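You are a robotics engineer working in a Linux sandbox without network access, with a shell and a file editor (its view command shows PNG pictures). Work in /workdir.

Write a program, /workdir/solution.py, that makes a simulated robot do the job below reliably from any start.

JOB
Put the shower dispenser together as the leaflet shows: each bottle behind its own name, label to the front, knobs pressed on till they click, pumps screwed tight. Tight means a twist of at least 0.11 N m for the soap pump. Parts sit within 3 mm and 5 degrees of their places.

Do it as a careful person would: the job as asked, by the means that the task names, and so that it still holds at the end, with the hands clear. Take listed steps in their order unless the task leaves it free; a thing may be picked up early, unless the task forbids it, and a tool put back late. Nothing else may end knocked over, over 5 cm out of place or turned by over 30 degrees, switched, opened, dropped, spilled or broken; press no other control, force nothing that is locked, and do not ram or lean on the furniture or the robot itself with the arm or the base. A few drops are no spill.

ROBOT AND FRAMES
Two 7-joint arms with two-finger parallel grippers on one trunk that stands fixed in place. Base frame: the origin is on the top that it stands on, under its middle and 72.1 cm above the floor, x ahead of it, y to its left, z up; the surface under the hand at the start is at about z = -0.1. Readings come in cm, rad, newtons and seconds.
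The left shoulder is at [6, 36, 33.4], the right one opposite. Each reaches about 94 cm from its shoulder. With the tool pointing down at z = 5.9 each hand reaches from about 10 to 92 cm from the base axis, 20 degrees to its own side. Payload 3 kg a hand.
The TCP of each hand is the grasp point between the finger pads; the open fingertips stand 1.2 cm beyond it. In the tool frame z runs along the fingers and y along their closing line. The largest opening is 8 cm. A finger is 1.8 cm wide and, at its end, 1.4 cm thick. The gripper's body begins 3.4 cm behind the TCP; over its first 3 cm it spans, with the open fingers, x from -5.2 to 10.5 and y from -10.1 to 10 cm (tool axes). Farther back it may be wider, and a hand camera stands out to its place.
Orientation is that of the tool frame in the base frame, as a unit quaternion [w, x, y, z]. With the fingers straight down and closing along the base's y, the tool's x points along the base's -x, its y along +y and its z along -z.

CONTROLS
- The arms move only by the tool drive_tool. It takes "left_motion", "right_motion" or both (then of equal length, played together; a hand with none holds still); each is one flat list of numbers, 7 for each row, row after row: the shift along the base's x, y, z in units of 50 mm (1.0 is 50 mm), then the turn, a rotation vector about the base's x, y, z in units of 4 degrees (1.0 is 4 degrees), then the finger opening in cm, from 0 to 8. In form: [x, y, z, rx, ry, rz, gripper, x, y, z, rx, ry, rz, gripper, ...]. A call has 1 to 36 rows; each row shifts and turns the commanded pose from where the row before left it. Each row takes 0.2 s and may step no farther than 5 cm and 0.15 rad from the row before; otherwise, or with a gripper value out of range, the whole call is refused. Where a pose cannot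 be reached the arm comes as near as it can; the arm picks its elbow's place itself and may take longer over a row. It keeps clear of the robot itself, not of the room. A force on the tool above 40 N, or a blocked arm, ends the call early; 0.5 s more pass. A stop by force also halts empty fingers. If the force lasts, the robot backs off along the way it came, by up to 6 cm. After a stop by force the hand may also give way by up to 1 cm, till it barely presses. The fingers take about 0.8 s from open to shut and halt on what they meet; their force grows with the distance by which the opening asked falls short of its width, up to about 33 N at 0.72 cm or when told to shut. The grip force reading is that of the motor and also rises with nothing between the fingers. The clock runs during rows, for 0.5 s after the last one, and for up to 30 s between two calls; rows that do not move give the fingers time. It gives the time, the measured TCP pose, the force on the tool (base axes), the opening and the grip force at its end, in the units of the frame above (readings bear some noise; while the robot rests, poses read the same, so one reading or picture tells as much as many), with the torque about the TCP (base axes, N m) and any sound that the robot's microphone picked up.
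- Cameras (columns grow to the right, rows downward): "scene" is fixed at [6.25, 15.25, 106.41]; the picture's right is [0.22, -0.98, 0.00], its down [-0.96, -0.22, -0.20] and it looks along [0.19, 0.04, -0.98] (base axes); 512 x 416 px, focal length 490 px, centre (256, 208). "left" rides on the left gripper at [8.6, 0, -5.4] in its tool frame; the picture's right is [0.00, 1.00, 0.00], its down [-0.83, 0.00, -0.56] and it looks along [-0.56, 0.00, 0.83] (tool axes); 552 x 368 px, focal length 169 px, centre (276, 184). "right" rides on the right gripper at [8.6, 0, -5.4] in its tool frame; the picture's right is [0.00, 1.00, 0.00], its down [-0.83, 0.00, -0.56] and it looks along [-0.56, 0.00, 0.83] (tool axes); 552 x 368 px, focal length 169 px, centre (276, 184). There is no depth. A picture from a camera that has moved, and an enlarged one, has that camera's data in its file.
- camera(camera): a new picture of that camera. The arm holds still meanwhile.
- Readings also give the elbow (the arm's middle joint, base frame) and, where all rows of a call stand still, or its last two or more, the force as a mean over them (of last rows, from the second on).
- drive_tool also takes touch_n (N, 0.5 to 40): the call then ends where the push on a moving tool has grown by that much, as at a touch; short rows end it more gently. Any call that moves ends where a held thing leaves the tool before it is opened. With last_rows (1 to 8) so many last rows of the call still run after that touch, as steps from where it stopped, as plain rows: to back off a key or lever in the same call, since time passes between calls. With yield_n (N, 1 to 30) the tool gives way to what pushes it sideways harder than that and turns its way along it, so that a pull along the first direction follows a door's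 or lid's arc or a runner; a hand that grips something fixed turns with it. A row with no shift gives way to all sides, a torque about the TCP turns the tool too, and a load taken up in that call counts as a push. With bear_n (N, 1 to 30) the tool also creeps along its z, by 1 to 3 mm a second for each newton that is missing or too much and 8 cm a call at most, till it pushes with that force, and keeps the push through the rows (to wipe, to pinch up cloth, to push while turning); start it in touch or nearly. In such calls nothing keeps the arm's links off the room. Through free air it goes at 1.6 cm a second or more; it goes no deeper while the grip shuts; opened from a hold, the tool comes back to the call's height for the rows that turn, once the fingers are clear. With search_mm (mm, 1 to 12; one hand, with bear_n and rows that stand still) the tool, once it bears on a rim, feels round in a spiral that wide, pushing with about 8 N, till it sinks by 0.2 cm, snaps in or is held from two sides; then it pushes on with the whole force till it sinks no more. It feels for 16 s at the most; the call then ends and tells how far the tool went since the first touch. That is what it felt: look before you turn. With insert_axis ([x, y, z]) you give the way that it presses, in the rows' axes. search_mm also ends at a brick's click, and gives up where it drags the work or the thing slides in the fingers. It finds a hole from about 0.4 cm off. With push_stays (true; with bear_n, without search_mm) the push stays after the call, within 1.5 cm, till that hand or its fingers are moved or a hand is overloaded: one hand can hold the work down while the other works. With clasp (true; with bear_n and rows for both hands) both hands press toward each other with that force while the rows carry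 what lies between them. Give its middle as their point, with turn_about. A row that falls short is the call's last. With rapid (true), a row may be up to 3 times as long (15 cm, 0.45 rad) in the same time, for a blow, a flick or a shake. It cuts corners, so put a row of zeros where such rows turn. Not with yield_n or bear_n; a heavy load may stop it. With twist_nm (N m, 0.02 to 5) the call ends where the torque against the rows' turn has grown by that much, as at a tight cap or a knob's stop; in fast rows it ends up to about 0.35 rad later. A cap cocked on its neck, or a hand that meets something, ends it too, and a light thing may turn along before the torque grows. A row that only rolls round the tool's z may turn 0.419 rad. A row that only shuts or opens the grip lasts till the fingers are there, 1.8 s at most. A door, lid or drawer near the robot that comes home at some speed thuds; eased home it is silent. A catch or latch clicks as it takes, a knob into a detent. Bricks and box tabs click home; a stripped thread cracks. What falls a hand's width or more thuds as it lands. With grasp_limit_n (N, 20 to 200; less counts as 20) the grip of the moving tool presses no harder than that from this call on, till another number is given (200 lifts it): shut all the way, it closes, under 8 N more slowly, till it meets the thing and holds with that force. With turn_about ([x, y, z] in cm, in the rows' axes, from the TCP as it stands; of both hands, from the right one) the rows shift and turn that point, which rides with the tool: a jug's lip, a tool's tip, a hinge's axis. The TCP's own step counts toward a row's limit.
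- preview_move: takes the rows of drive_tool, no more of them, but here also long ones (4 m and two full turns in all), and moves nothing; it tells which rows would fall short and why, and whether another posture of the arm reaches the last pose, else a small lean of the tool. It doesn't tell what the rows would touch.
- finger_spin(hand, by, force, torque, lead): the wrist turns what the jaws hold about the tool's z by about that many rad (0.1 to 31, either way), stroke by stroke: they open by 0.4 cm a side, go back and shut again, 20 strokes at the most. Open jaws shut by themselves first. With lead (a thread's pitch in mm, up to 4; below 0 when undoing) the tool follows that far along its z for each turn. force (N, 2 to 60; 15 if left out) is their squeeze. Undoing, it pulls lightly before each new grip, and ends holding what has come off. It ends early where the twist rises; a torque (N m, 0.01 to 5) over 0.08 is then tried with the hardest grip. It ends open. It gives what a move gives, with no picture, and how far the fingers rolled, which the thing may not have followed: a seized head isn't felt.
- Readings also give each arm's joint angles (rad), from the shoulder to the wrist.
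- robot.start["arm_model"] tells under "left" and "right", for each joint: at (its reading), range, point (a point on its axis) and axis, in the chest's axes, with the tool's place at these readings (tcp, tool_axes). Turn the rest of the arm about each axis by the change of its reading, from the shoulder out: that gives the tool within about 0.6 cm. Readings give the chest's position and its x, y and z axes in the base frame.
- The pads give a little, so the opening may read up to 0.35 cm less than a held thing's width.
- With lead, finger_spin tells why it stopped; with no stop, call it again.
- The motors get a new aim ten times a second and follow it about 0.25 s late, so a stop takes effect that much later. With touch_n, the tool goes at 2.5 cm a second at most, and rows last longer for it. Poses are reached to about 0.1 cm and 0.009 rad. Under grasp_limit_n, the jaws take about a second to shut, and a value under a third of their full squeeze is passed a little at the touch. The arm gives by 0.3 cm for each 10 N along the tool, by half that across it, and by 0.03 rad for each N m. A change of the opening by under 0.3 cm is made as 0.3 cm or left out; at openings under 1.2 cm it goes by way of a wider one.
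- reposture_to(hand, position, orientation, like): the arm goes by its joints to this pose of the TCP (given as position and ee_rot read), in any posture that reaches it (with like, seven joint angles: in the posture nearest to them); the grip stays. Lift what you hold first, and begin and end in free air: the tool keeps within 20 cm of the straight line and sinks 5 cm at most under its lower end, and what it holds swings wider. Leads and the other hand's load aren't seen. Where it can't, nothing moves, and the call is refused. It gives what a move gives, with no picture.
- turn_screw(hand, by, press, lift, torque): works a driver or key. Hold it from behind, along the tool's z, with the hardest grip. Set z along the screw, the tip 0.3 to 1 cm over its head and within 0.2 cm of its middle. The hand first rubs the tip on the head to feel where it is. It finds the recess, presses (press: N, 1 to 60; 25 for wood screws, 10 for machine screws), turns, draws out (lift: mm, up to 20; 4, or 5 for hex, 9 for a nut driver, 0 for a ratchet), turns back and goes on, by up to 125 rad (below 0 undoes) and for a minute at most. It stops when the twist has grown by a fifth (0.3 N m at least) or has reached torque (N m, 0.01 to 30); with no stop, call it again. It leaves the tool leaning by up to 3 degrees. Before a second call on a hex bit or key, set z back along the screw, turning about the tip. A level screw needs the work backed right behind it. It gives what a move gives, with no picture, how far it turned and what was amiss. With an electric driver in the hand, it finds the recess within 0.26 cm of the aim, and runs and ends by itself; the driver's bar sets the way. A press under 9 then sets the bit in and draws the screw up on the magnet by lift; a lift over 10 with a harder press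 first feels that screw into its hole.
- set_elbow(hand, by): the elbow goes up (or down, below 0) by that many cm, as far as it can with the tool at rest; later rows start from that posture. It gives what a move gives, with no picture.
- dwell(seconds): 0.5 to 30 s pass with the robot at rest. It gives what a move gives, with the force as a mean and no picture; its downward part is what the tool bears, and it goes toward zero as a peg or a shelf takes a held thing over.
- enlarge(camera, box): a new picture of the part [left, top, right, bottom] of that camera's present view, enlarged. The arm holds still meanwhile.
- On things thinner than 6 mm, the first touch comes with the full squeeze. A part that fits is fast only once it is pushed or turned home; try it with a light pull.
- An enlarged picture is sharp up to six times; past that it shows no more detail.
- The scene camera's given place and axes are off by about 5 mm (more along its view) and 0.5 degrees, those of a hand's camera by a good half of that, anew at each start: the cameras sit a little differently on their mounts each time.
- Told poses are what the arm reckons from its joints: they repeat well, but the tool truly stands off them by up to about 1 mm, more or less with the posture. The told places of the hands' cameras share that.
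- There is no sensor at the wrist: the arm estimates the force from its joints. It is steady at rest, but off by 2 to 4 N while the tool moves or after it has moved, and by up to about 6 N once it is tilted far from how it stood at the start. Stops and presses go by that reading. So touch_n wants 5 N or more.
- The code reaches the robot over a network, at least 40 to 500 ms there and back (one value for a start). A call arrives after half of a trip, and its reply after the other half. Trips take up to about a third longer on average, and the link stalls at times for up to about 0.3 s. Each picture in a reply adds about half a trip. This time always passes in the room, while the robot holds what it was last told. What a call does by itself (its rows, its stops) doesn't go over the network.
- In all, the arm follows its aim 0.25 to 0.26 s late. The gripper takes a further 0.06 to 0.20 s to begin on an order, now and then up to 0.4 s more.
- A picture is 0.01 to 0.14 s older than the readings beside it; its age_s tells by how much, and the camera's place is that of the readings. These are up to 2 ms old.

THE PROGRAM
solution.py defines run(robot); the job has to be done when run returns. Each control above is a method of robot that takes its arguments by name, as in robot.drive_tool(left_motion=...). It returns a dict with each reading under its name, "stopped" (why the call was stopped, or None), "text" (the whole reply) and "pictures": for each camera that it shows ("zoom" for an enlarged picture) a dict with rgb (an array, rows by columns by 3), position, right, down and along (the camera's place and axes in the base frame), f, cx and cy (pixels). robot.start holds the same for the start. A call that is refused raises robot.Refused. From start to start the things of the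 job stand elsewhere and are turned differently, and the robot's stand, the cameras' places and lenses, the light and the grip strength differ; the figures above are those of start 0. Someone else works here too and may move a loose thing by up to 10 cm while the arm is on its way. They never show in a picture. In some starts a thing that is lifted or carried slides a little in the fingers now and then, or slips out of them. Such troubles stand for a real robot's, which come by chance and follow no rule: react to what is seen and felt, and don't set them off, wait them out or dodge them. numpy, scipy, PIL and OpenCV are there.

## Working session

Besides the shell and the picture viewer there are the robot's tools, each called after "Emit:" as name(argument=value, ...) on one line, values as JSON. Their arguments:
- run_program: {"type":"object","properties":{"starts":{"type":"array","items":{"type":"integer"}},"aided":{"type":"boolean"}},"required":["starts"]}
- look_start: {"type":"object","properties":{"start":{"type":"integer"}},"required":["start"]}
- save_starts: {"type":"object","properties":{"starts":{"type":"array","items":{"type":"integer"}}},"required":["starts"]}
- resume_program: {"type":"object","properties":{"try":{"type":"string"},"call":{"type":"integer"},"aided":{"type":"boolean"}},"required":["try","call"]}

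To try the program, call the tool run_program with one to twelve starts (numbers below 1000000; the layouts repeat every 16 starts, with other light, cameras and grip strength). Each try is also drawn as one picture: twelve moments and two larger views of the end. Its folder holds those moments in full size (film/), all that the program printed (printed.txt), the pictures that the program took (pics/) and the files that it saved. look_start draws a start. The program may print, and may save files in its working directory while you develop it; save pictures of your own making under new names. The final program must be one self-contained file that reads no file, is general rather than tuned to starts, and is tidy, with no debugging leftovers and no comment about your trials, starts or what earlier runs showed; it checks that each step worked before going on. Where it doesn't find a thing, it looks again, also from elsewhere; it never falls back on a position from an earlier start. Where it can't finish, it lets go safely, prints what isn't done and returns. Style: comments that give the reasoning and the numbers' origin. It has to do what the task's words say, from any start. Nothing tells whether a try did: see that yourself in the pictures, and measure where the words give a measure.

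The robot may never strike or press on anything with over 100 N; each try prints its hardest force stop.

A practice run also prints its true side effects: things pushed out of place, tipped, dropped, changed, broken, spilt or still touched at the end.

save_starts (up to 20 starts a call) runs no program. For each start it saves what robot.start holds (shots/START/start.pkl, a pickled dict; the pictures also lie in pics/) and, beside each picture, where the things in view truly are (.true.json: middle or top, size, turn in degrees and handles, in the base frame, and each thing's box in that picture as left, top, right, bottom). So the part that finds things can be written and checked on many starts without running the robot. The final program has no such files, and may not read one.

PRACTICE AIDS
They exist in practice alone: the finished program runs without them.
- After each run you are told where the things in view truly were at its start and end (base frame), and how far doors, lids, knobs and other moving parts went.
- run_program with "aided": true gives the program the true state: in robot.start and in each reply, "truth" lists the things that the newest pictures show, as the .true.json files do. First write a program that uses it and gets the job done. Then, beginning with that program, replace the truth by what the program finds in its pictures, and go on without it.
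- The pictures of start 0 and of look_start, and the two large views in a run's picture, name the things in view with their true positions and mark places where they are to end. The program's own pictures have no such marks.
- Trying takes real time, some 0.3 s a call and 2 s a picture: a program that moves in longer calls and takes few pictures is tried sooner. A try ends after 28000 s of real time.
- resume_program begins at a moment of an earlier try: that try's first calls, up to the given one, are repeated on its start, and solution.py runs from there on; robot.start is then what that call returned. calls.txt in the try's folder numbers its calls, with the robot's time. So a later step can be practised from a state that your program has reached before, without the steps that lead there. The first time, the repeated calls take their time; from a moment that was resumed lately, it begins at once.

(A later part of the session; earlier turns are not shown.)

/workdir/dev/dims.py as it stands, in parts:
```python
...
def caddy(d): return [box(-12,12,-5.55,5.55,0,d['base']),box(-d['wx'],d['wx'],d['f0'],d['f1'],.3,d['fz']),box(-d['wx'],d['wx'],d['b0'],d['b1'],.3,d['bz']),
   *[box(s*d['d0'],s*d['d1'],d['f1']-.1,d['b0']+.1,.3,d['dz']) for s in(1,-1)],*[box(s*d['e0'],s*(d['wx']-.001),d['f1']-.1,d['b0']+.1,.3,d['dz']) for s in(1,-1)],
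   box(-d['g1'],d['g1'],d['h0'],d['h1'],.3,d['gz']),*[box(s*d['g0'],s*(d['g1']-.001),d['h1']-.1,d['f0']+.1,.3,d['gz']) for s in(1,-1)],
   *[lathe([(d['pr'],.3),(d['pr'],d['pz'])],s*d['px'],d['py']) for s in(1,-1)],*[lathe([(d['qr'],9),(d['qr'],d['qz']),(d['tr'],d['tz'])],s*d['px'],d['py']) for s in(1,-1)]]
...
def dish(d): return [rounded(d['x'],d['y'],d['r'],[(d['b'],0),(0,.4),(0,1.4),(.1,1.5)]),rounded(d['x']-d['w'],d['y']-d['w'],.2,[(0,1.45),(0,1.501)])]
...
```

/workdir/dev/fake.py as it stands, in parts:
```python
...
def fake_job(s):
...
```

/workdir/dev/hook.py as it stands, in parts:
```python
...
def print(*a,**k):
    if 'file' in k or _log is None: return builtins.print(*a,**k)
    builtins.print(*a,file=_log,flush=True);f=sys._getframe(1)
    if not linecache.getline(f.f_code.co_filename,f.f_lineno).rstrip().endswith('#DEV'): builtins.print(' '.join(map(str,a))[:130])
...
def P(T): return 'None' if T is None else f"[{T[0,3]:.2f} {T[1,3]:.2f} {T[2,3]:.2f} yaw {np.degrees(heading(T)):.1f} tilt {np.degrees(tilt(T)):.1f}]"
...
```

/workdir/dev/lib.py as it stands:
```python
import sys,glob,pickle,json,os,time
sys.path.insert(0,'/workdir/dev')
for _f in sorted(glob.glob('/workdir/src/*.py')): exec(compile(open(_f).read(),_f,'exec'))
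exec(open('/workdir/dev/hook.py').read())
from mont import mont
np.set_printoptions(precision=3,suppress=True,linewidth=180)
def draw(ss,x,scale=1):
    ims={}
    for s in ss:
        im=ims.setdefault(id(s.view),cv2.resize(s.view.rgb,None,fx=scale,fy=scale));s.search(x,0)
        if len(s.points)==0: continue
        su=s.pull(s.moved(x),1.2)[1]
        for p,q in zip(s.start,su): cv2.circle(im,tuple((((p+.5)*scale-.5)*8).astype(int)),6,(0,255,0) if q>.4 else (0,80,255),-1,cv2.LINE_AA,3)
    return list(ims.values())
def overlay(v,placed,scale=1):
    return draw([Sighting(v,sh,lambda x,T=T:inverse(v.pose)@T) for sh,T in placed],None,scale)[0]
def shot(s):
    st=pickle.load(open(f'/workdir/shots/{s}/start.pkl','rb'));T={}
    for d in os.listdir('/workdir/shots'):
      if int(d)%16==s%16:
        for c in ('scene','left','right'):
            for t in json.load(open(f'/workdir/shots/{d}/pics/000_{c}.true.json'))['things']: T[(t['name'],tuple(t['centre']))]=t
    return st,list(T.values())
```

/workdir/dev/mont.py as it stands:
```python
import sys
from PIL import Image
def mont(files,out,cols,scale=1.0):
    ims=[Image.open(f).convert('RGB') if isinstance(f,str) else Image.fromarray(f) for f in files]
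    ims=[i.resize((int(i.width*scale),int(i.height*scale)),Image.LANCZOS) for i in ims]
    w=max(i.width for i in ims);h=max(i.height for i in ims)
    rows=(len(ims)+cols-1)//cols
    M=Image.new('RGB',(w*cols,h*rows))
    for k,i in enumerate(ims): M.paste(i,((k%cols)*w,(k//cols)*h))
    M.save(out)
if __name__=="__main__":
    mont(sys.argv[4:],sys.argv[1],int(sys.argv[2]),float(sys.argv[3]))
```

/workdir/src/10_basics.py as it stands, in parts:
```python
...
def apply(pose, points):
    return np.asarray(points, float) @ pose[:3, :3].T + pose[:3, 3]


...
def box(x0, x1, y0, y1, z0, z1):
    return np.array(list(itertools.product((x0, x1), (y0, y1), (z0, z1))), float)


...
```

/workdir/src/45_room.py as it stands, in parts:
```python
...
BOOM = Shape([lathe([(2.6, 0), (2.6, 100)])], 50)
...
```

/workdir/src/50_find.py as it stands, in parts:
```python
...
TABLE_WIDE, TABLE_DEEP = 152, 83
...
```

```bash
cd /workdir && cat src/78_*.py src/79_*.py
```

```text
# ---------------------------------------------------------------------------
# Taking parts and setting them down
# ---------------------------------------------------------------------------

class Handling:
    GAPE = 1.4          # how much wider than a part the fingers open to take it
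    LOOSE = 0.7         # ... and to let it go
    TOUCH = 7.0         # N; the force estimate is off by up to 4 N in motion

    def __init__(self, survey):
        self.survey, self.kit, self.eyes, self.body, self.room = survey, survey.kit, survey.eyes, survey.body, survey.room
        self.tried = []     # (hand, posture) of the ways tried with the present part

    def clear_of(self, part, pose, tool):
        """How far the hand has to go straight up to be off the part, or the part out of what it stands in."""
        fingers = apply(pose, part.shape.corners)[:, 2].max() - tool[2, 3] + 1.9
        caddy = self.kit.caddy.pose
        if min(apart(pose, caddy @ seat) for seat in part.seats) < 4:
            return max(fingers, part.entry + 0.6)
        if part.shape is PUMP and tilt(pose) < 0.5:
            return TUBE + 0.8
        return fingers

    def dips(self, hand, part, poses, holds, spare):
        """Body.dips for each pose of the part and hold on it. Equal tool poses are planned once."""
        goals = np.array(poses) @ np.array(holds)
        keys = np.round(goals[:, :3].reshape(len(goals), -1), 2) + 0.0
        _, first, back = np.unique(keys, axis=0, return_index=True, return_inverse=True)
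        costs, joints = self.body.dips(hand, goals[first], self.clear_of(part, poses[0], goals[0]),
                                       part.width + spare, self.body.surroundings(part))
        return costs[back.ravel()], joints[back.ravel()]

    def picks(self, part):
        """(cost, hand, hold, postures) of each way to take the part."""
        found = []
        for hand in HANDS:
            costs, joints = self.dips(hand, part, [part.pose], [hold for _, hold in part.holds], self.GAPE)
            found += [(cost + extra, hand, hold, postures)
                      for (extra, hold), cost, postures in zip(part.holds, costs, joints) if np.isfinite(cost)]
        return found

    def ways(self, part, picks, targets):
        """Those picks with which the part can go to one of the targets, at their whole cost."""
        found = []
        for hand in HANDS:
            own = [pick for pick in picks if pick[1] == hand]
            if own:
                ends = self.dips(hand, part, targets * len(own), [pick[2] for pick in own for _ in targets], self.LOOSE)[0]
                found += [(pick[0] + end, *pick[1:])
                          for pick, end in zip(own, ends.reshape(len(own), -1).min(1)) if np.isfinite(end)]
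        return found

    def best_first(self, ways):
        """Up to eight of the ways. Each one tried counts against those like it, so that retries differ."""
        ways = list(ways)
        for _ in range(min(8, len(ways))):
            way = ways.pop(int(np.argmin([
                cost + 0.7 * sum(hand == used and np.abs(postures[0] - joints).max() < 0.4 for used, joints in self.tried)
                for cost, hand, _, postures in ways])))
            self.tried.append((way[1], way[3][0]))
            yield way

    def way_in(self, hand, part, pose, hold, joints, spare):
        """Postures from travelling height down to the hold on the part, or None."""
        body = self.body
        balls = np.vstack([HAND_BALLS, finger_balls(part.width + spare)])
        way = body.way_out(hand, joints[1], balls, self.room.blocks([part], [(part.shape, pose)]),
                           load_balls(part.shape, inverse(hold)), body.surroundings(part))
        return way and [*way[::-1], joints[0]]

    def come_near(self, hand, way):
        """Travel to the start of a way in. Its tool poses from there, or None if the robot won't go it."""
        if way is None:
            return None
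        try:
            self.body.travel(hand, way[0], [joints for leg in zip(way, way[1:]) for joints in np.linspace(*leg, 3)])
        except NoWay as reason:
            print('   no way', reason) #DEV
            return None
        poses = list(self.body.arms[hand].tool_pose(way))
        return poses[1:] if self.body.can_glide(hand, poses[1:] + poses[-2::-1]) else None

    def approach(self, part, ways):
        """Bring open fingers over the part, in the first of these ways that the robot can go: (hand, hold)."""
        body = self.body
        for cost, hand, hold, joints in self.best_first(ways):
            print('take', part.name, hand, round(cost, 2), P(hold), joints[0]) #DEV
            poses = self.come_near(hand, self.way_in(hand, part, part.pose, hold, joints, self.GAPE))
            if poses:
                break
        else:
            raise NoWay(f"the {part.name} is out of reach")
        body.set_opening(hand, part.width + self.GAPE)
        for gone in self.survey.review(self.eyes.wide(hand)):
            raise Trouble(f"the {gone.name} is not where it was")
        body.descend(hand, poses[:-1])
        print('   legs', len(poses), 'drift', body.joints(hand) - joints[1]) #DEV
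        return hand, hold

    def grip(self, hand, part, hold):
        """Go down to the hold from straight above it, and shut the fingers."""
        body, goal = self.body, part.pose @ hold
        body.glide_exactly(hand, shift(z=body.tool(hand)[2, 3] - goal[2, 3]) @ goal, 0.08)
        body.glide(hand, goal, speed=2.5, touch_n=self.TOUCH)
        grip = inverse(body.tool(hand)) @ part.pose
        body.set_opening(hand, 0, wait=3)
        print('   width', body.opening(hand)) #DEV
        if not -0.5 < body.opening(hand) - part.width < 0.3:
            raise Trouble(f"the fingers did not close on the {part.name}")
        body.load[hand] = part, grip

    def take(self, part, ways):
        """Grip and lift the part. Returns the hand."""
        body, eyes, planned = self.body, self.eyes, part.pose
        hand, hold = self.approach(part, ways)
        view = eyes.close(hand, part.corners(), 2.0)
        self.survey.find([part], [view])
        show(view, [(part.shape, planned if part.pose is None else part.pose)], 'pick') #DEV
        if part.pose is None or apart(part.pose, planned) > 1.2 or angle_between(part.pose, planned) > 0.25:
            raise Trouble(f"the {part.name} is not where it was")
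        self.grip(hand, part, hold)
        body.rise(hand)
        self.measure_grip(hand)
        return hand

    def measure_grip(self, hand):
        """See how the part really sits in the fingers. The pads leave it little play but along their faces."""
        body, (part, grip) = self.body, self.body.load[hand]
        body.settle()
        tool = body.tool(hand)
        part.pose = tool @ grip
        view = self.eyes.close(hand, part.corners(), 1.0)
        spread = (0.3, 0.05, 0.1, 0.02, 0.05, 0.05 if part.period else 0)
        part.pose, support = self.eyes.measure(part, part.pose, [view], spread, (0.6, 0.2, 0, 0), axes=tool)
        body.load[hand] = part, inverse(tool) @ part.pose
        d = body.load[hand][1] @ inverse(grip); print('   grip', d[:3, 3], np.degrees(turn_vector(d[:3, :3])), round(support, 2)) #DEV
        show(view, [(part.shape, part.pose)], 'grip') #DEV

    def bring(self, hand, targets):
        """Carry the load to just over the handiest of these poses; returns its index."""
        part, grip = self.body.load[hand]
        raised = [shift(z=0.2) @ target for target in targets]
        costs, joints = self.dips(hand, part, raised, [inverse(grip)], self.LOOSE)
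        for _, _, k, _ in self.best_first((costs[k], hand, k, joints[k]) for k in np.flatnonzero(np.isfinite(costs))):
            poses = self.come_near(hand, self.way_in(hand, part, raised[k], inverse(grip), joints[k], self.LOOSE))
            if poses:
                self.body.descend(hand, poses[:-1])
                print('   legs', len(poses), 'drift', self.body.joints(hand) - joints[k, 1], joints[k, 1]) #DEV
                return k
        raise NoWay(f"the {part.name} cannot be brought to its place as it is held")

    def hold_at(self, hand, pose):
        self.body.glide_exactly(hand, pose @ inverse(self.body.load[hand][1]))

    def lower(self, hand, pose, beyond=0.5, force=TOUCH, speed=1.5):
        """Let the load down toward a pose until it meets something. Returns how far above it that is."""
        part = self.body.load[hand][0]
        self.body.step(hand, UP * (pose[2, 3] - part.pose[2, 3] - beyond), speed=speed, touch_n=force)
        print('   lowered', P(inverse(pose) @ part.pose), self.body.force(hand), bool(self.body.readings["stopped"])) #DEV
        return part.pose[2, 3] - pose[2, 3]

    def free_spots(self, part):
        """Poses on the bare table with room for a hand all round, the easiest to reach first."""
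        room, body = self.room, self.body
        spots = apply(room.table, list(itertools.product(np.arange(-66, -15, 5), np.arange(-55, 56, 5), [room.level])))
        blocks = Blocks(room.placed([part]) + [(BAR, room.bar_rest)] + body.fixed)
        size = np.linalg.norm(part.shape.corners[:, :2], axis=1).max()
        gaps = blocks.gap((spots + UP)[:, None], np.array([size]), 12.0)
        unease = np.sort([np.abs(np.linalg.norm((spots - arm.shoulder)[:, :2], axis=1) - 52)
                          for arm in body.arms.values()], 0)
        order = np.argsort(unease[0] + 0.4 * unease[1] - 2 * gaps)
        return [frame(spots[k]) @ spin(z=heading(self.kit.caddy.pose) + yaw)
                for k in order[gaps[order] > 2][:12:2] for yaw in ALL_ROUND]

    def set_down(self, hand):
        """Stand the load on the table, to take it anew from there."""
        part = self.body.load[hand][0]
        spots = self.free_spots(part)
        spot = spots[self.bring(hand, spots)]
        self.measure_grip(hand)
        self.hold_at(hand, shift(z=1.0) @ spot)
        if self.lower(hand, spot) > 0.4:
            raise Trouble(f"something is under the {part.name}")
        self.body.release(hand, self.GAPE)
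        part.pose = spot
        self.body.rise(hand)


# ---------------------------------------------------------------------------
# Fitting parts to the caddy
# ---------------------------------------------------------------------------

class Fitting:
    HOME = 0.25         # a part that stops higher than this above its seat isn't in (3 mm are allowed)
    GIVE = np.array([0.015, 0.015, 0.03])       # cm by which the arm yields to a newton
    OVERRUN = 0.5       # rad past the thread's end: plain to see, yet the nozzle stays clear of the fingers

    def __init__(self, handling):
        self.handling, self.survey = handling, handling.survey
        self.kit, self.eyes, self.body = handling.kit, handling.eyes, handling.body

    def fit(self, hand):
        """Put the load in its place, make it fast if it is a knob or a pump, and let go."""
        part = self.body.load[hand][0]
        seats = self.kit.free_seats(part)
        seat = seats[self.handling.bring(hand, [self.kit.caddy.pose @ seat for seat in seats])]
        self.aim(hand)
        work = {DISH: self.lay_in, KNOB: self.press_on, PUMP: self.set_on}.get(part.shape, self.slide_in)
        work(hand, part, seat)
        self.body.release(hand, self.handling.LOOSE)

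    def fasten(self, part):
        """Come back to a knob or a pump that is in its place, but still loose."""
        handling = self.handling
        hand, hold = handling.approach(part, handling.picks(part))
        self.survey.measure_caddy([self.eyes.close(hand, self.kit.caddy.corners(), 1.0)])
        if part.shape is PUMP:
            handling.grip(hand, part, hold)
            self.screw(hand, part)
            self.body.release(hand, handling.LOOSE)
        else:
            # Shut fingertips on its top cannot slide along it, as a grip can.
            self.body.set_opening(hand, 0, wait=3)
            tips = frame(apply(part.pose, (0, 0, KNOB_HIGH + 0.5)), self.body.tool(hand)[:3, :3])
            self.body.glide_exactly(hand, tips @ shift(z=-FINGERTIP))
            self.press(hand, part, self.body.force(hand))

    def check(self, part):
        """See whether the part is in its seat, and fast if it has to be."""
        view, fast = self.survey.view_seated(part), part.clicked or part.shape is not KNOB
        if part.shape is PUMP:
            lag = self.survey.nozzle_lag(part, view)
            self.turn(part, -lag)
            print('   lag', round(lag, 2), 'turned', round(part.turned, 2)) #DEV
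            fast = lag > self.OVERRUN / 3
        if not self.survey.is_in_seat(part, view):
            print('   NOT IN SEAT') #DEV
        part.done = fast

    def aim(self, hand):
        """Measure load and caddy with one camera in one posture, so that their errors cancel."""
        body, caddy, here = self.body, self.kit.caddy, self.body.tool(hand)
        if body.load[hand][0].shape in (BAR, DISH):
            # These hide what they go onto, so the hand steps aside for the picture, best to the front.
            front = -here[:3, 1] * np.sign(here[:3, 1] @ caddy.pose[:3, 1])
            asides = [frame(side * front + back * here[:3, 0] * (1, 1, 0) + up * UP) @ here
                      for side in (5, -5, 3) for up in (1.5, 6, 12) for back in (3, 0)]
            body.glide(hand, next((aside for aside in asides if body.is_free(hand, aside)), here), speed=4.0)
        self.survey.measure_caddy([self.eyes.close(hand, caddy.corners(), 1.0)])
        if apart(body.tool(hand), here) > 1:
            body.glide(hand, here, speed=4.0)
        self.handling.measure_grip(hand)

    def feel_in(self, hand, part, seat):
        """The part bears on a rim: feel round for the opening. Returns its height above the seat."""
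        self.body.step(hand, wait=3, bear_n=10.0, search_mm=4.0, insert_axis=[0.0, 0.0, -1.0])
        print('   FELT', P(inverse(self.kit.caddy.pose @ seat) @ part.pose)) #DEV
        return (inverse(self.kit.caddy.pose @ seat) @ part.pose)[2, 3]

    def slide_in(self, hand, part, seat, height=None):
        goal = self.kit.caddy.pose @ seat
        self.handling.hold_at(hand, shift(z=height or part.entry + 0.4) @ goal)
        if self.handling.lower(hand, goal) > self.HOME:
            self.feel_in(hand, part, seat)
            if self.handling.lower(hand, goal) > self.HOME:
                raise Trouble(f"the {part.name} did not go down into its place")
        self.kit.put(part, seat)

    def lay_in(self, hand, dish, seat):
        """The dish has 1 mm of play to the wall behind it, so it comes down farther out, to just over the lip."""
        out = self.kit.caddy.pose @ shift(y=-0.5) @ seat
        self.handling.hold_at(hand, shift(z=dish.entry + 0.4) @ out)
        if self.handling.lower(hand, shift(z=0.65) @ out, beyond=0) > 0.4:
            raise Trouble("the dish met something on its way down")
        self.slide_in(hand, dish, seat, 0.65)

    # -- knobs ------------------------------------------------------------------

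    def press(self, hand, knob, unloaded):
        """Push down step by step until it clicks, up to a third over the 25 N that such a fit may take."""
        body = self.body
        for _ in range(18):
            push = body.force(hand) - unloaded
            print('   press', body.tool(hand)[:3, 3], push, body.heard) #DEV
            if "snap" in body.heard or push[2] > 31:
                break
            # It needs a straight push, and a stretched arm strays sideways as it presses.
            body.step(hand, (*(self.GIVE * push)[:2], -0.13), speed=0.7)
        knob.clicked = "snap" in body.heard
        body.step(hand, self.GIVE * (body.force(hand) - unloaded), speed=2.5)
        print('   eased', body.tool(hand)[:3, 3], body.force(hand) - unloaded, body.heard) #DEV

    def press_on(self, hand, knob, seat):
        goal = self.kit.caddy.pose @ seat
        self.handling.hold_at(hand, shift(z=knob.entry + 0.3) @ goal)
        unloaded, self.body.heard = self.body.force(hand), ""
        # Its bore is a sliding fit that takes about 10 N.
        if self.handling.lower(hand, goal, force=12.0, speed=0.6) > 1.0 and self.feel_in(hand, knob, seat) > 1.0:
            raise Trouble("the knob did not find its pin")
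        self.kit.put(knob, seat)
        self.press(hand, knob, unloaded)

    # -- pumps --------------------------------------------------------------------

    def set_on(self, hand, pump, seat):
        handling = self.handling
        handling.hold_at(hand, shift(z=pump.entry + 0.4) @ self.kit.caddy.pose @ seat)
        if handling.lower(hand, shift(z=2.0) @ self.kit.caddy.pose @ seat, beyond=0, speed=2.5) > 0.5:
            raise Trouble("the pump's tube did not go into the bottle")
        self.aim(hand)
        goal = self.kit.caddy.pose @ seat
        handling.hold_at(hand, shift(z=1.5) @ goal)
        if handling.lower(hand, goal, speed=1.0) > 0.4 and self.feel_in(hand, pump, seat) > 0.4:
            raise Trouble("the pump's collar did not go over the neck")
        self.kit.put(pump, seat)
        pump.turned = 0.0
        self.screw(hand, pump)

    def turn(self, pump, angle):
        """Note that the pump has gone on down its thread."""
        pump.turned += angle
        self.kit.put(pump, pump.seat @ shift(z=-LEAD * angle / (2 * np.pi)) @ spin(z=-angle))

    def room_to_turn(self, hand, pump, way):
        """How far the hand can go round the pump: clockwise (way 1), which tightens, or back (-1)."""
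        body, arm, axis = self.body, self.body.arms[hand], frame(pump.pose[:3, 3])
        here = body.tool(hand)
        most = abs((arm.high if way > 0 else arm.low)[6] - body.joints(hand)[6]) - 0.2
        if tilt(here) < np.pi - 0.1:
            most = min(most, 0.65)      # a leaning hand would swing the whole arm round
        poses = [axis @ spin(z=-way * angle) @ inverse(axis) @ here for angle in np.arange(0.1, most, 0.1)]
        return 0.1 * body.free_steps(hand, poses, body.surroundings(pump), HAND_BALLS)

    def shift_grip(self, hand, pump):
        """Let go, pass over the nozzle, and take the head again with the wrist wound back."""
        body = self.body
        body.release(hand, self.handling.GAPE)
        body.step(hand, 2.4 * UP, speed=5.0)
        above = shift(z=2.4) @ pump.pose @ pump.holds[0][1]
        skew = heading(body.tool(hand)) - heading(above)
        if tilt(body.tool(hand)) < np.pi - 0.05:
            body.glide(hand, above @ spin(z=-skew), speed=4.0)
        # The nozzle may point to either side of the hand, so the holds are half a turn apart.
        back = self.room_to_turn(hand, pump, -1)
        back -= (skew + back) % np.pi
        if back < 0.3:
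            raise Trouble("the hand has no room to turn the pump")
        body.step(hand, twist=back * UP, rate=1.5)
        self.handling.grip(hand, pump, pump.holds[0][1] @ spin(z=-skew - back))

    def screw(self, hand, pump):
        """Turn the pump to its thread's end and on, so that the fingers, at their full grip, slip round its head.

        That takes about 0.4 N m, and it shows afterwards as a lag of the nozzle. The torque estimate is off by
        0.2 N m, too much to tell 0.11 by, so it only guards against a much harder stop."""
        body = self.body
        end = THREAD if pump.turned < THREAD else pump.turned + np.pi
        while pump.turned < end + self.OVERRUN - 0.05:
            # The overrun is made slowly and in one grip.
            last = pump.turned > end - 0.25
            wanted = end + (self.OVERRUN if last else -0.15) - pump.turned
            leaning = pump.turned > 0 and tilt(body.tool(hand)) < np.pi - 0.1
            if leaning or self.room_to_turn(hand, pump, 1) < (wanted if last else 0.3):
                self.shift_grip(hand, pump)
            angle, before = min(self.room_to_turn(hand, pump, 1), wanted), body.tool(hand)
            # The thread takes the collar under a light push.
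            push = {"bear_n": 5.0} if pump.turned == 0 or end > THREAD else {}
            stopped = body.step(hand, -UP * LEAD * angle / (2 * np.pi), -angle * UP, rate=0.3 if last or end > THREAD else 0.74,
                                twist_nm=0.8 if last else 0.5, turn_about=(pump.pose - before)[:3, 3].tolist(), **push)["stopped"]
            angle = (heading(before) - heading(body.tool(hand)) + 0.3) % (2 * np.pi) - 0.3
            print('   turned', round(pump.turned + angle, 2), stopped, P(inverse(self.kit.caddy.pose) @ pump.pose), body.force(hand), body.readings[f'{hand}_ft_torque']) #DEV
            self.turn(pump, angle)
            if stopped or angle < 0.05:
                break
```

```bash
cd /workdir && cat src/80_*.py; cat dev/hook.py dev/fake.py dev/build.sh dev/ed.py; ls runs | tail -30
```

```text
# ---------------------------------------------------------------------------
# The job
# ---------------------------------------------------------------------------

class Job:
    ATTEMPTS = 8        # for each part

    def __init__(self, robot):
        self.kit = Kit()
        self.room = Room(self.kit.things)
        self.body = Body(robot, self.room)
        self.eyes = Eyes(self.body)
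        self.survey = Survey(self.kit, self.eyes)
        self.handling = Handling(self.survey)
        self.fitting = Fitting(self.handling)
        self.robot = robot #DEV

    def work(self):
        self.survey.begin()
        for part in self.kit.parts:
            checkpoint(self, self.kit.parts.index(part)) #DEV
            self.assemble(part)

    def assemble(self, part):
        self.handling.tried.clear()
        for _ in range(self.ATTEMPTS):
            try:
                self.clear_hands()
                if part.seat is None:
                    self.place(part)
                elif part.shape is PUMP or (part.shape is KNOB and not part.clicked):
                    self.fitting.fasten(part)
                if part.seat is not None:
                    self.fitting.check(part)
            except Trouble as trouble:
                print(f"{part.name}: {trouble}")
                print('TROUBLE at call', self.robot.n) #DEV
                checkpoint(self, f't{self.robot.n}') #DEV
            if part.done:
                return
        raise Trouble(f"the {part.name} could not be fitted")

    def place(self, part):
        handling, kit = self.handling, self.kit
        self.survey.locate(kit.caddy, part, *kit.bottles)
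        hand = next((hand for hand, load in self.body.load.items() if load), None)
        if hand is None:
            self.survey.find_label(part)
            picks = handling.picks(part)
            ways = handling.ways(part, picks, [kit.caddy.pose @ seat for seat in kit.free_seats(part)])
            # If the easy holds don't suit the seat, the part is first moved to an open place.
            if min([way[0] for way in ways] + [np.inf]) > min([pick[0] for pick in picks] + [np.inf]) + 2.5 \
                    and part.shape is not PUMP:
                print('RELAY') #DEV
                handling.set_down(handling.take(part, picks))
                return
            hand = handling.take(part, ways)
        try:
            self.fitting.fit(hand)
        except NoWay:
            if part.shape is PUMP or part.seat is not None:
                raise
            handling.set_down(hand)

    def clear_hands(self):
        body = self.body
        for hand in HANDS:
            # What is in its seat may be fast there, and must not be pulled on.
            if body.load[hand] and body.load[hand][0].seat is not None:
                body.release(hand)
            if not body.load[hand] and body.asked[hand] == 0:
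                body.set_opening(hand, body.opening(hand) + 1.0, wait=3)
            body.rise(hand)

    def leave(self):
        self.clear_hands()
        for hand in HANDS:
            if self.body.load[hand]:
                self.handling.set_down(hand)
        self.clear_hands()


def run(robot):
    robot = Proxy(robot) #DEV
    job = Job(robot)
    for stage in (job.work, job.leave):
        try:
            stage()
        except Trouble as trouble:
            print(f"Stopped: {trouble}.")
    missing = [part.name for part in job.kit.parts if not part.done]
    print("Not done: " + ", ".join(missing) if missing else "The dispenser is put together.")
    print('cpu', time.process_time()) #DEV
# ---- development hooks (never in the final file)
import pickle, time, sys
np.set_printoptions(precision=2,suppress=True,linewidth=200)
import builtins,linecache
_log=open('log.txt','w') if __name__ not in('lib','__main__') else None
def print(*a,**k):
    if 'file' in k or _log is None: return builtins.print(*a,**k)
    builtins.print(*a,file=_log,flush=True);f=sys._getframe(1)
    if not linecache.getline(f.f_code.co_filename,f.f_lineno).rstrip().endswith('#DEV'): builtins.print(' '.join(map(str,a))[:130])
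def dump(name,obj): pickle.dump(obj,open(name,'wb'))
def raw(v): return dict(rgb=v.rgb,f=v.f,cx=v.centre[0]+.5,cy=v.centre[1]+.5,position=v.told[:3,3],right=v.told[:3,0],down=v.told[:3,1],along=v.told[:3,2],camera=v.camera,opening=v.opening,robot=np.packbits(v.robot),cal=v.mount_error.copy())
def P(T): return 'None' if T is None else f"[{T[0,3]:.2f} {T[1,3]:.2f} {T[2,3]:.2f} yaw {np.degrees(heading(T)):.1f} tilt {np.degrees(tilt(T)):.1f}]"
class Proxy:
    """counts calls; keeps the first start on resume"""
    def __init__(s,robot,start=None,n=0):
        s._r=robot; s.start=start or robot.start; s.Refused=robot.Refused; s.n=n; s.seen={}; s.last={}; s.log=open('trace.txt','w')
    def __getattr__(s,k):
        def f(**a):
            s.n+=1
            try: r=getattr(s._r,k)(**a)
            except s.Refused as e:
                print(s.n,k,'REFUSED',e,{x:np.round(v,2).tolist() if isinstance(v,list) else v for x,v in a.items() if 'motion' not in x},file=s.log,flush=True); raise
            h=a.get('hand') or ('left' if 'left_motion' in a else 'right')
            b={x:(np.round(np.reshape(v,(-1,7)).sum(0)[:6]*[5,5,5,4,4,4],2).tolist(),len(v)//7,v[-1]) if 'motion' in x else np.round(v,2).tolist() if isinstance(v,list) else v for x,v in a.items() if x not in('like','orientation')}
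            rest=' | '.join(l for l in r['text'].split('\n') if not l.startswith(('left_','right_','chest','t:','truth','left joints allow','right joints allow')))[:400] if k not in('camera','enlarge') else ''
            print(s.n,r.get('t'),k,b,'->',r.get(h+'_position'),'F',r.get(h+'_ft_force'),'M',r.get(h+'_ft_torque'),'w',r.get(h+'_gripper_width'),r.get(h+'_grasp_force'),rest,file=s.log,flush=True)
            for t in r.get('truth') or []:
                old=s.seen.setdefault(t['name'],[]);c=np.array(t['centre'])
                if not any(np.linalg.norm(c-o[0])<.35 and abs(t.get('tilt',0)-o[1])<4 for o in old):
                    old.append((c,t.get('tilt',0)))
                    if not any(s.last.get(x+'_grasp_force',0)>8 and np.linalg.norm(c-s.last[x+'_position'])<9 for x in HANDS) or 'heard' in r['text']: print('   TRUTH',t['name'],t['centre'],t['yaw'],t.get('tilt'),file=s.log,flush=True)
            s.last.update(r)
            return r
        return f
def checkpoint(j,name):
    ts=j.room.things
    dump(f'ck_{name}.pkl',dict(n=j.robot.n,start={k:v for k,v in j.robot.start.items() if k!='truth'},cal=j.eyes.mount_error,asked=j.body.asked,trail=j.body.trail,readings={k:v for k,v in j.body.readings.items() if k not in('pictures','truth')},
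        things=[{k:([ts.index(b) for b in v] if k=='bearers' else v) for k,v in vars(t).items() if k in('pose','seats','fitted','bearers','seat','done','clicked','turned','clues','last_seen')} for t in ts],
        room={k:v for k,v in vars(j.room).items() if k!='things'},load={h:l and (ts.index(l[0]),l[1]) for h,l in j.body.load.items()}))
    print('checkpoint',name,'call',j.robot.n) #DEV
def restore(robot,path):
    c=pickle.load(open(path,'rb'));j=Job(Proxy(robot,c['start'],c['n']));ts=j.room.things
    for t,d in zip(ts,c['things']):
        for k,v in d.items():
            if k=='facing': t.clues=np.array([1.,0,0,0])*v; t.done=d.get('seat') is not None
            else: setattr(t,k,[ts[i] for i in v] if k=='bearers' else v)
    vars(j.room).update(c['room']);j.body.asked=c['asked'];j.body.trail=c.get('trail',j.body.trail);j.body.readings.update(c['readings']);j.body.readings.update(robot.start)
    for h in HANDS:
        j.eyes.mount_error[h][:]=c['cal'][h];l=c['load'][h];j.body.load[h]=l and (ts[l[0]],l[1])
    return j
_n=[0]
def show(v,placed,tag,room=None):
    im=v.rgb.copy()
    for sh,T in placed:
        s=Sighting(v,sh,lambda x:inverse(v.pose)@T,[p for p in room.placed() if p[1] is not T] if room else ());s.search(None,0)
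        if len(s.points)==0: continue
        for p,q in zip(s.start,s.pull(s.moved(None),max(1,.025*s.px_per_cm))[1]): cv2.circle(im,tuple((p*8).astype(int)),7,(0,255,0) if q>.4 else (0,80,255),-1,cv2.LINE_AA,3)
    _n[0]+=1;cv2.imwrite(f'v{_n[0]:03d}_{tag}.jpg',im[...,::-1])
from lib import *
class Fake:
    class Refused(Exception): pass
    def __init__(s,st): s.start=st
def true_pose(t):
    T=shift(t['centre'][0],t['centre'][1],t['foot_top_z'][0])@spin(z=rad(t['yaw']))
    return T@shift(0,1,TUBE) if 'pump' in t['name'] else T
def fake_job(s):
    st,T=shot(s);j=Job(Fake(st))
    first=[j.eyes.view(p,c) for c,p in st['pictures'].items()]
    j.room.table,j.room.width=find_table(first)
    by=lambda n:[true_pose(t) for t in T if n in t['name']]
    for n,ts in (('caddy',[j.kit.caddy]),('leaflet',[j.kit.leaflet]),('dish',[j.kit.dish]),('shampoo',j.kit.bottles[:1]),('condi',j.kit.bottles[1:2]),('body',j.kit.bottles[2:]),('bar',[j.kit.bar]),('knob',j.kit.knobs),('pump',j.kit.pumps)):
        for t,p in zip(ts,by(n)): t.pose=p
    j.room.level=j.kit.caddy.pose[2,3];j.room.unseen=0
    j.kit.rack.pose=shift(*np.mean([p.pose[:2,3] for p in j.kit.pumps],0),j.room.level)@spin(z=heading(j.kit.pumps[0].pose))
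    return j
def load(r,cal=None):
    v=View(r,r['camera'],r['cal'] if cal is None else cal.get(r['camera'],np.zeros(6)),r['opening']);v.colours=Colours(v.rgb);v.robot=np.unpackbits(r['robot'])[:v.rgb[...,0].size].reshape(v.rgb.shape[:2])>0;return v
def ck_job(path):
    c=pickle.load(open(path,'rb'));os.makedirs('/tmp/w',exist_ok=True);cwd=os.getcwd();os.chdir('/tmp/w')
    j=restore(Fake(c['readings']),os.path.join(cwd,path));os.chdir(cwd);return j
def pic(j,path,cam):
    d=json.load(open(path[:-4]+'.json'));d['rgb']=cv2.imread(path)[...,::-1];return j.eyes.view(d,cam)
#!/bin/bash
# usage: dev/build.sh [dev run file]   (no argument: the final program, #DEV lines stripped)
cd /workdir
if [ -z "$1" ]; then cat src/*.py | grep -v '#DEV$' > solution.py; else cat src/*.py dev/hook.py "$@" > solution.py; fi
python -m py_compile solution.py && wc -l solution.py
def sub(f,a,b,n=1):
    import glob
    f=glob.glob(f'/workdir/src/{f}*')[0] if f[0].isdigit() else f
    s=open(f).read(); assert a in s,(f,a); open(f,'w').write(s.replace(a,b) if n==0 else s.replace(a,b,n))
def cut(f,a,b,new):
    """replace from a up to (not including) b; b=None: to the end"""
    import glob
    f=glob.glob(f'/workdir/src/{f}*')[0]
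    s=open(f).read(); i=s.index(a); k=len(s) if b is None else s.index(b,i+1); open(f,'w').write(s[:i]+new+s[k:])
013_start2
014_start2
015_start2
016_start2
017_start2
018_start2
019_start2
020_start2
021_start2
022_start2
023_start2
024_start2
024_start3
024_start8
025_start2
025_start3
025_start8
026_start8
027_start0
027_start1
027_start10
027_start11
027_start12
027_start13
027_start14
027_start4
027_start5
027_start6
027_start7
027_start9
```

```bash
cd /workdir && ls runs/027_start4 runs/027_start5 runs/027_start6 runs/027_start10 runs/027_start9 runs/027_start7| grep -v '^v0' | tr '\n' ' '; cat dev/t3.py; cat dev/lib.py
```

```text
runs/027_start10: cal.pkl calls.txt ck_0.pkl ck_t104.pkl ck_t46.pkl ck_t71.pkl film film.png log.txt pics printed.txt solution.py survey.pkl trace.txt  runs/027_start4: cal.pkl calls.txt ck_0.pkl ck_t56.pkl film film.png log.txt pics printed.txt solution.py survey.pkl trace.txt  runs/027_start5: cal.pkl calls.txt ck_0.pkl ck_t151.pkl ck_t78.pkl film film.png log.txt pics printed.txt solution.py survey.pkl trace.txt  runs/027_start6: cal.pkl calls.txt ck_0.pkl ck_t69.pkl film film.png log.txt pics printed.txt solution.py survey.pkl trace.txt  runs/027_start7: cal.pkl calls.txt ck_0.pkl ck_t61.pkl ck_t73.pkl ck_t84.pkl ck_t96.pkl film film.png log.txt pics printed.txt solution.py survey.pkl trace.txt  runs/027_start9: cal.pkl calls.txt ck_0.pkl ck_1.pkl ck_2.pkl ck_t235.pkl ck_t243.pkl ck_t250.pkl ck_t257.pkl ck_t264.pkl ck_t285.pkl film film.png log.txt pics printed.txt solution.py survey.pkl trace.txt from fake import *
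for s in map(int,sys.argv[1:]):
    j=fake_job(s);b=j.body;t0=time.time();out=[];k=j.kit;H=j.handling;j.room.cruise=BOTTLE_HIGH
    for i,t in enumerate(k.bottles): t.seats=[shift((i-1)*PITCH,ROW_Y,FLOOR)]
    for t in k.parts:
        if t.pose is not None:
            pk=H.picks(t);w=H.ways(t,pk,[k.caddy.pose@x for x in k.free_seats(t)]);r='---';H.tried=[]
            m=lambda w:min([x[0] for x in w]+[np.inf]);rel=m(w)>m(pk)+2.5
            for n,(c,h,g,q) in enumerate(H.best_first(pk if rel else w)):
                way=H.way_in(h,t,t.pose,g,q,H.GAPE)
                if way: r=f"#{n} {h[0]}{c:.1f}/{180-np.degrees(tilt(g)):.0f}/{len(way)-2}";break
            out.append(f"{t.name[:2]} {'RELAY ' if rel else ''}"+r)
        t.seat=k.free_seats(t)[0];k.move_caddy(k.caddy.pose)
    print(s,' | '.join(out).replace('#0 ',''),round(time.time()-t0,1),flush=True)
import sys,glob,pickle,json,os,time
sys.path.insert(0,'/workdir/dev')
for _f in sorted(glob.glob('/workdir/src/*.py')): exec(compile(open(_f).read(),_f,'exec'))
exec(open('/workdir/dev/hook.py').read())
from mont import mont
np.set_printoptions(precision=3,suppress=True,linewidth=180)
def draw(ss,x,scale=1):
    ims={}
    for s in ss:
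        im=ims.setdefault(id(s.view),cv2.resize(s.view.rgb,None,fx=scale,fy=scale));s.search(x,0)
        if len(s.points)==0: continue
        su=s.pull(s.moved(x),1.2)[1]
        for p,q in zip(s.start,su): cv2.circle(im,tuple((((p+.5)*scale-.5)*8).astype(int)),6,(0,255,0) if q>.4 else (0,80,255),-1,cv2.LINE_AA,3)
    return list(ims.values())
def overlay(v,placed,scale=1):
    return draw([Sighting(v,sh,lambda x,T=T:inverse(v.pose)@T) for sh,T in placed],None,scale)[0]
def shot(s):
    st=pickle.load(open(f'/workdir/shots/{s}/start.pkl','rb'));T={}
    for d in os.listdir('/workdir/shots'):
      if int(d)%16==s%16:
        for c in ('scene','left','right'):
            for t in json.load(open(f'/workdir/shots/{d}/pics/000_{c}.true.json'))['things']: T[(t['name'],tuple(t['centre']))]=t
    return st,list(T.values())
```

View /workdir/start0/pics/000_scene.png

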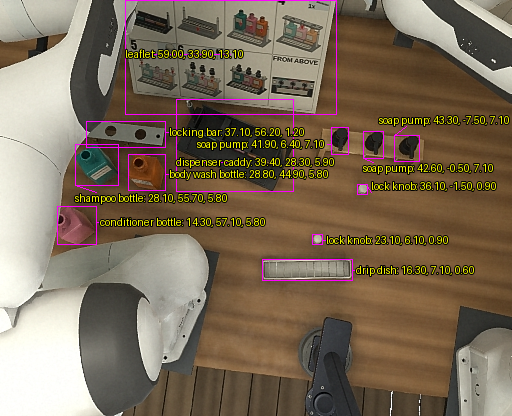

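```bash
cd /workdir && cat > dev/maps.py <<'EOF'
from fake import *
def topmap(j,extra=(),S=4):
    im=np.full((100*S,150*S,3),235,np.uint8)
    px=lambda p:np.c_[(75-p[:,1])*S,(85-p[:,0])*S].astype(np.int32)
    def poly(pts,c,fill=True):
        h=cv2.convexHull(px(pts)); cv2.fillConvexPoly(im,h,c) if fill else cv2.polylines(im,[h],True,c)
    poly(apply(j.room.table,box(-TABLE_DEEP,0,-j.room.width/2,j.room.width/2,0,1)),(190,215,230))
    for sh,T in j.body.fixed:
        if sh is not BOOM:
            for s in sh.solids: poly(apply(T,s),(150,150,150))
    for t in j.kit.things:
        if t.pose is not None:
            c={'teal':(150,150,0),'pink':(180,100,220),'orange':(0,120,240),'dark':(40,40,40),'pale':(255,255,255),'wood':(60,110,150),'print':(200,200,200)}[t.colour]
            for s in t.shape.solids: poly(apply(t.pose,s),c);poly(apply(t.pose,s),(90,90,90),False)
    for sh,T in extra:
        for s in sh.solids: poly(apply(T,s),(0,0,255),False)
    return im
if __name__=='__main__':
    ims=[]
    for s in range(16):
        j=fake_job(s);im=topmap(j,S=3);cv2.putText(im,str(s),(5,20),0,.7,(0,0,0),2);ims.append(im);print(s,P(j.kit.caddy.pose),P(j.kit.dish.pose),[a.shoulder for a in j.body.arms.values()])
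    cv2.imwrite('/tmp/maps.png',np.vstack([np.hstack(ims[i:i+4]) for i in range(0,16,4)]))
EOF
cd dev && python maps.py
```

```text
0 [39.40 28.30 -0.90 yaw -102.0 tilt 0.0] [16.30 7.10 -0.90 yaw -77.0 tilt 0.0] [array([ 5.996, 36.001, 33.4  ]), array([  6.004, -35.999,  33.4  ])]
1 [37.70 24.50 -0.10 yaw -68.0 tilt 0.0] [22.10 9.90 -0.10 yaw -81.0 tilt 0.0] [array([ 6.006, 35.991, 33.39 ]), array([  6.014, -36.009,  33.39 ])]
2 [40.70 -19.90 -0.30 yaw -82.0 tilt 0.0] [29.30 -40.50 -0.30 yaw -75.0 tilt 0.0] [array([ 5.994, 36.009, 33.42 ]), array([  5.986, -35.991,  33.42 ])]
3 [39.10 -25.30 -0.40 yaw -94.0 tilt 0.0] [23.60 -50.30 -0.40 yaw -57.0 tilt 0.0] [array([ 6.011, 36.008, 33.39 ]), array([  5.989, -35.992,  33.39 ])]
4 [39.70 -20.90 0.00 yaw -63.0 tilt 0.0] [21.30 -45.50 0.00 yaw -73.0 tilt 0.0] [array([ 6.017, 35.999, 33.4  ]), array([  6.003, -36.001,  33.4  ])]
5 [29.70 -21.50 -0.10 yaw -74.0 tilt 0.0] [20.10 -53.70 -0.10 yaw -96.0 tilt 0.0] [array([ 5.986, 35.992, 33.39 ]), array([  6.014, -36.008,  33.39 ])]
6 [36.90 -14.20 -0.70 yaw -105.0 tilt 0.0] [24.10 -42.40 -0.70 yaw -68.0 tilt 0.0] [array([ 5.979, 36.022, 33.4  ]), array([  6.001, -35.978,  33.4  ])]
7 [33.50 -24.80 -0.20 yaw -98.0 tilt 0.0] [17.90 -46.30 -0.20 yaw -94.0 tilt 0.0] [array([ 5.996, 36.011, 33.42 ]), array([  6.004, -35.989,  33.42 ])]
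8 [40.20 -17.00 0.00 yaw -62.0 tilt 0.0] [25.00 -39.60 0.00 yaw -99.0 tilt 0.0] [array([ 6.004, 35.979, 33.39 ]), array([  5.996, -36.021,  33.39 ])]
9 [26.90 -14.10 -0.40 yaw -53.0 tilt 0.0] [33.30 -41.60 -0.50 yaw -73.0 tilt 0.0] [array([ 5.983, 35.981, 33.4  ]), array([  5.997, -36.019,  33.4  ])]
10 [39.20 -21.30 -0.30 yaw -67.0 tilt 0.0] [17.70 -44.00 -0.30 yaw -101.0 tilt 0.0] [array([ 6.007, 36.009, 33.39 ]), array([  5.993, -35.991,  33.39 ])]
11 [35.60 -16.70 -0.50 yaw -96.0 tilt 0.0] [18.80 -31.80 -0.50 yaw -110.0 tilt 0.0] [array([ 5.986, 36.002, 33.4  ]), array([  6.014, -35.998,  33.4  ])]
12 [38.90 -13.10 -0.40 yaw -110.0 tilt 0.0] [19.80 -33.30 -0.40 yaw -58.0 tilt 0.0] [array([ 5.994, 35.999, 33.38 ]), array([  5.986, -36.001,  33.38 ])]
13 [32.20 -19.00 -0.80 yaw -80.0 tilt 0.0] [21.50 -50.30 -0.80 yaw -104.0 tilt 0.0] [array([ 5.962, 35.983, 33.4  ]), array([  5.998, -36.017,  33.4  ])]
14 [30.40 -16.50 -0.80 yaw -78.0 tilt 0.0] [24.10 -45.70 -0.80 yaw -69.0 tilt 0.0] [array([ 5.983, 35.991, 33.41 ]), array([  5.997, -36.009,  33.41 ])]
15 [42.80 -18.60 -0.70 yaw -58.0 tilt 0.0] [23.10 -40.30 -0.80 yaw -88.0 tilt 0.0] [array([ 6.  , 36.01, 33.39]), array([  6.  , -35.99,  33.39])]
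```

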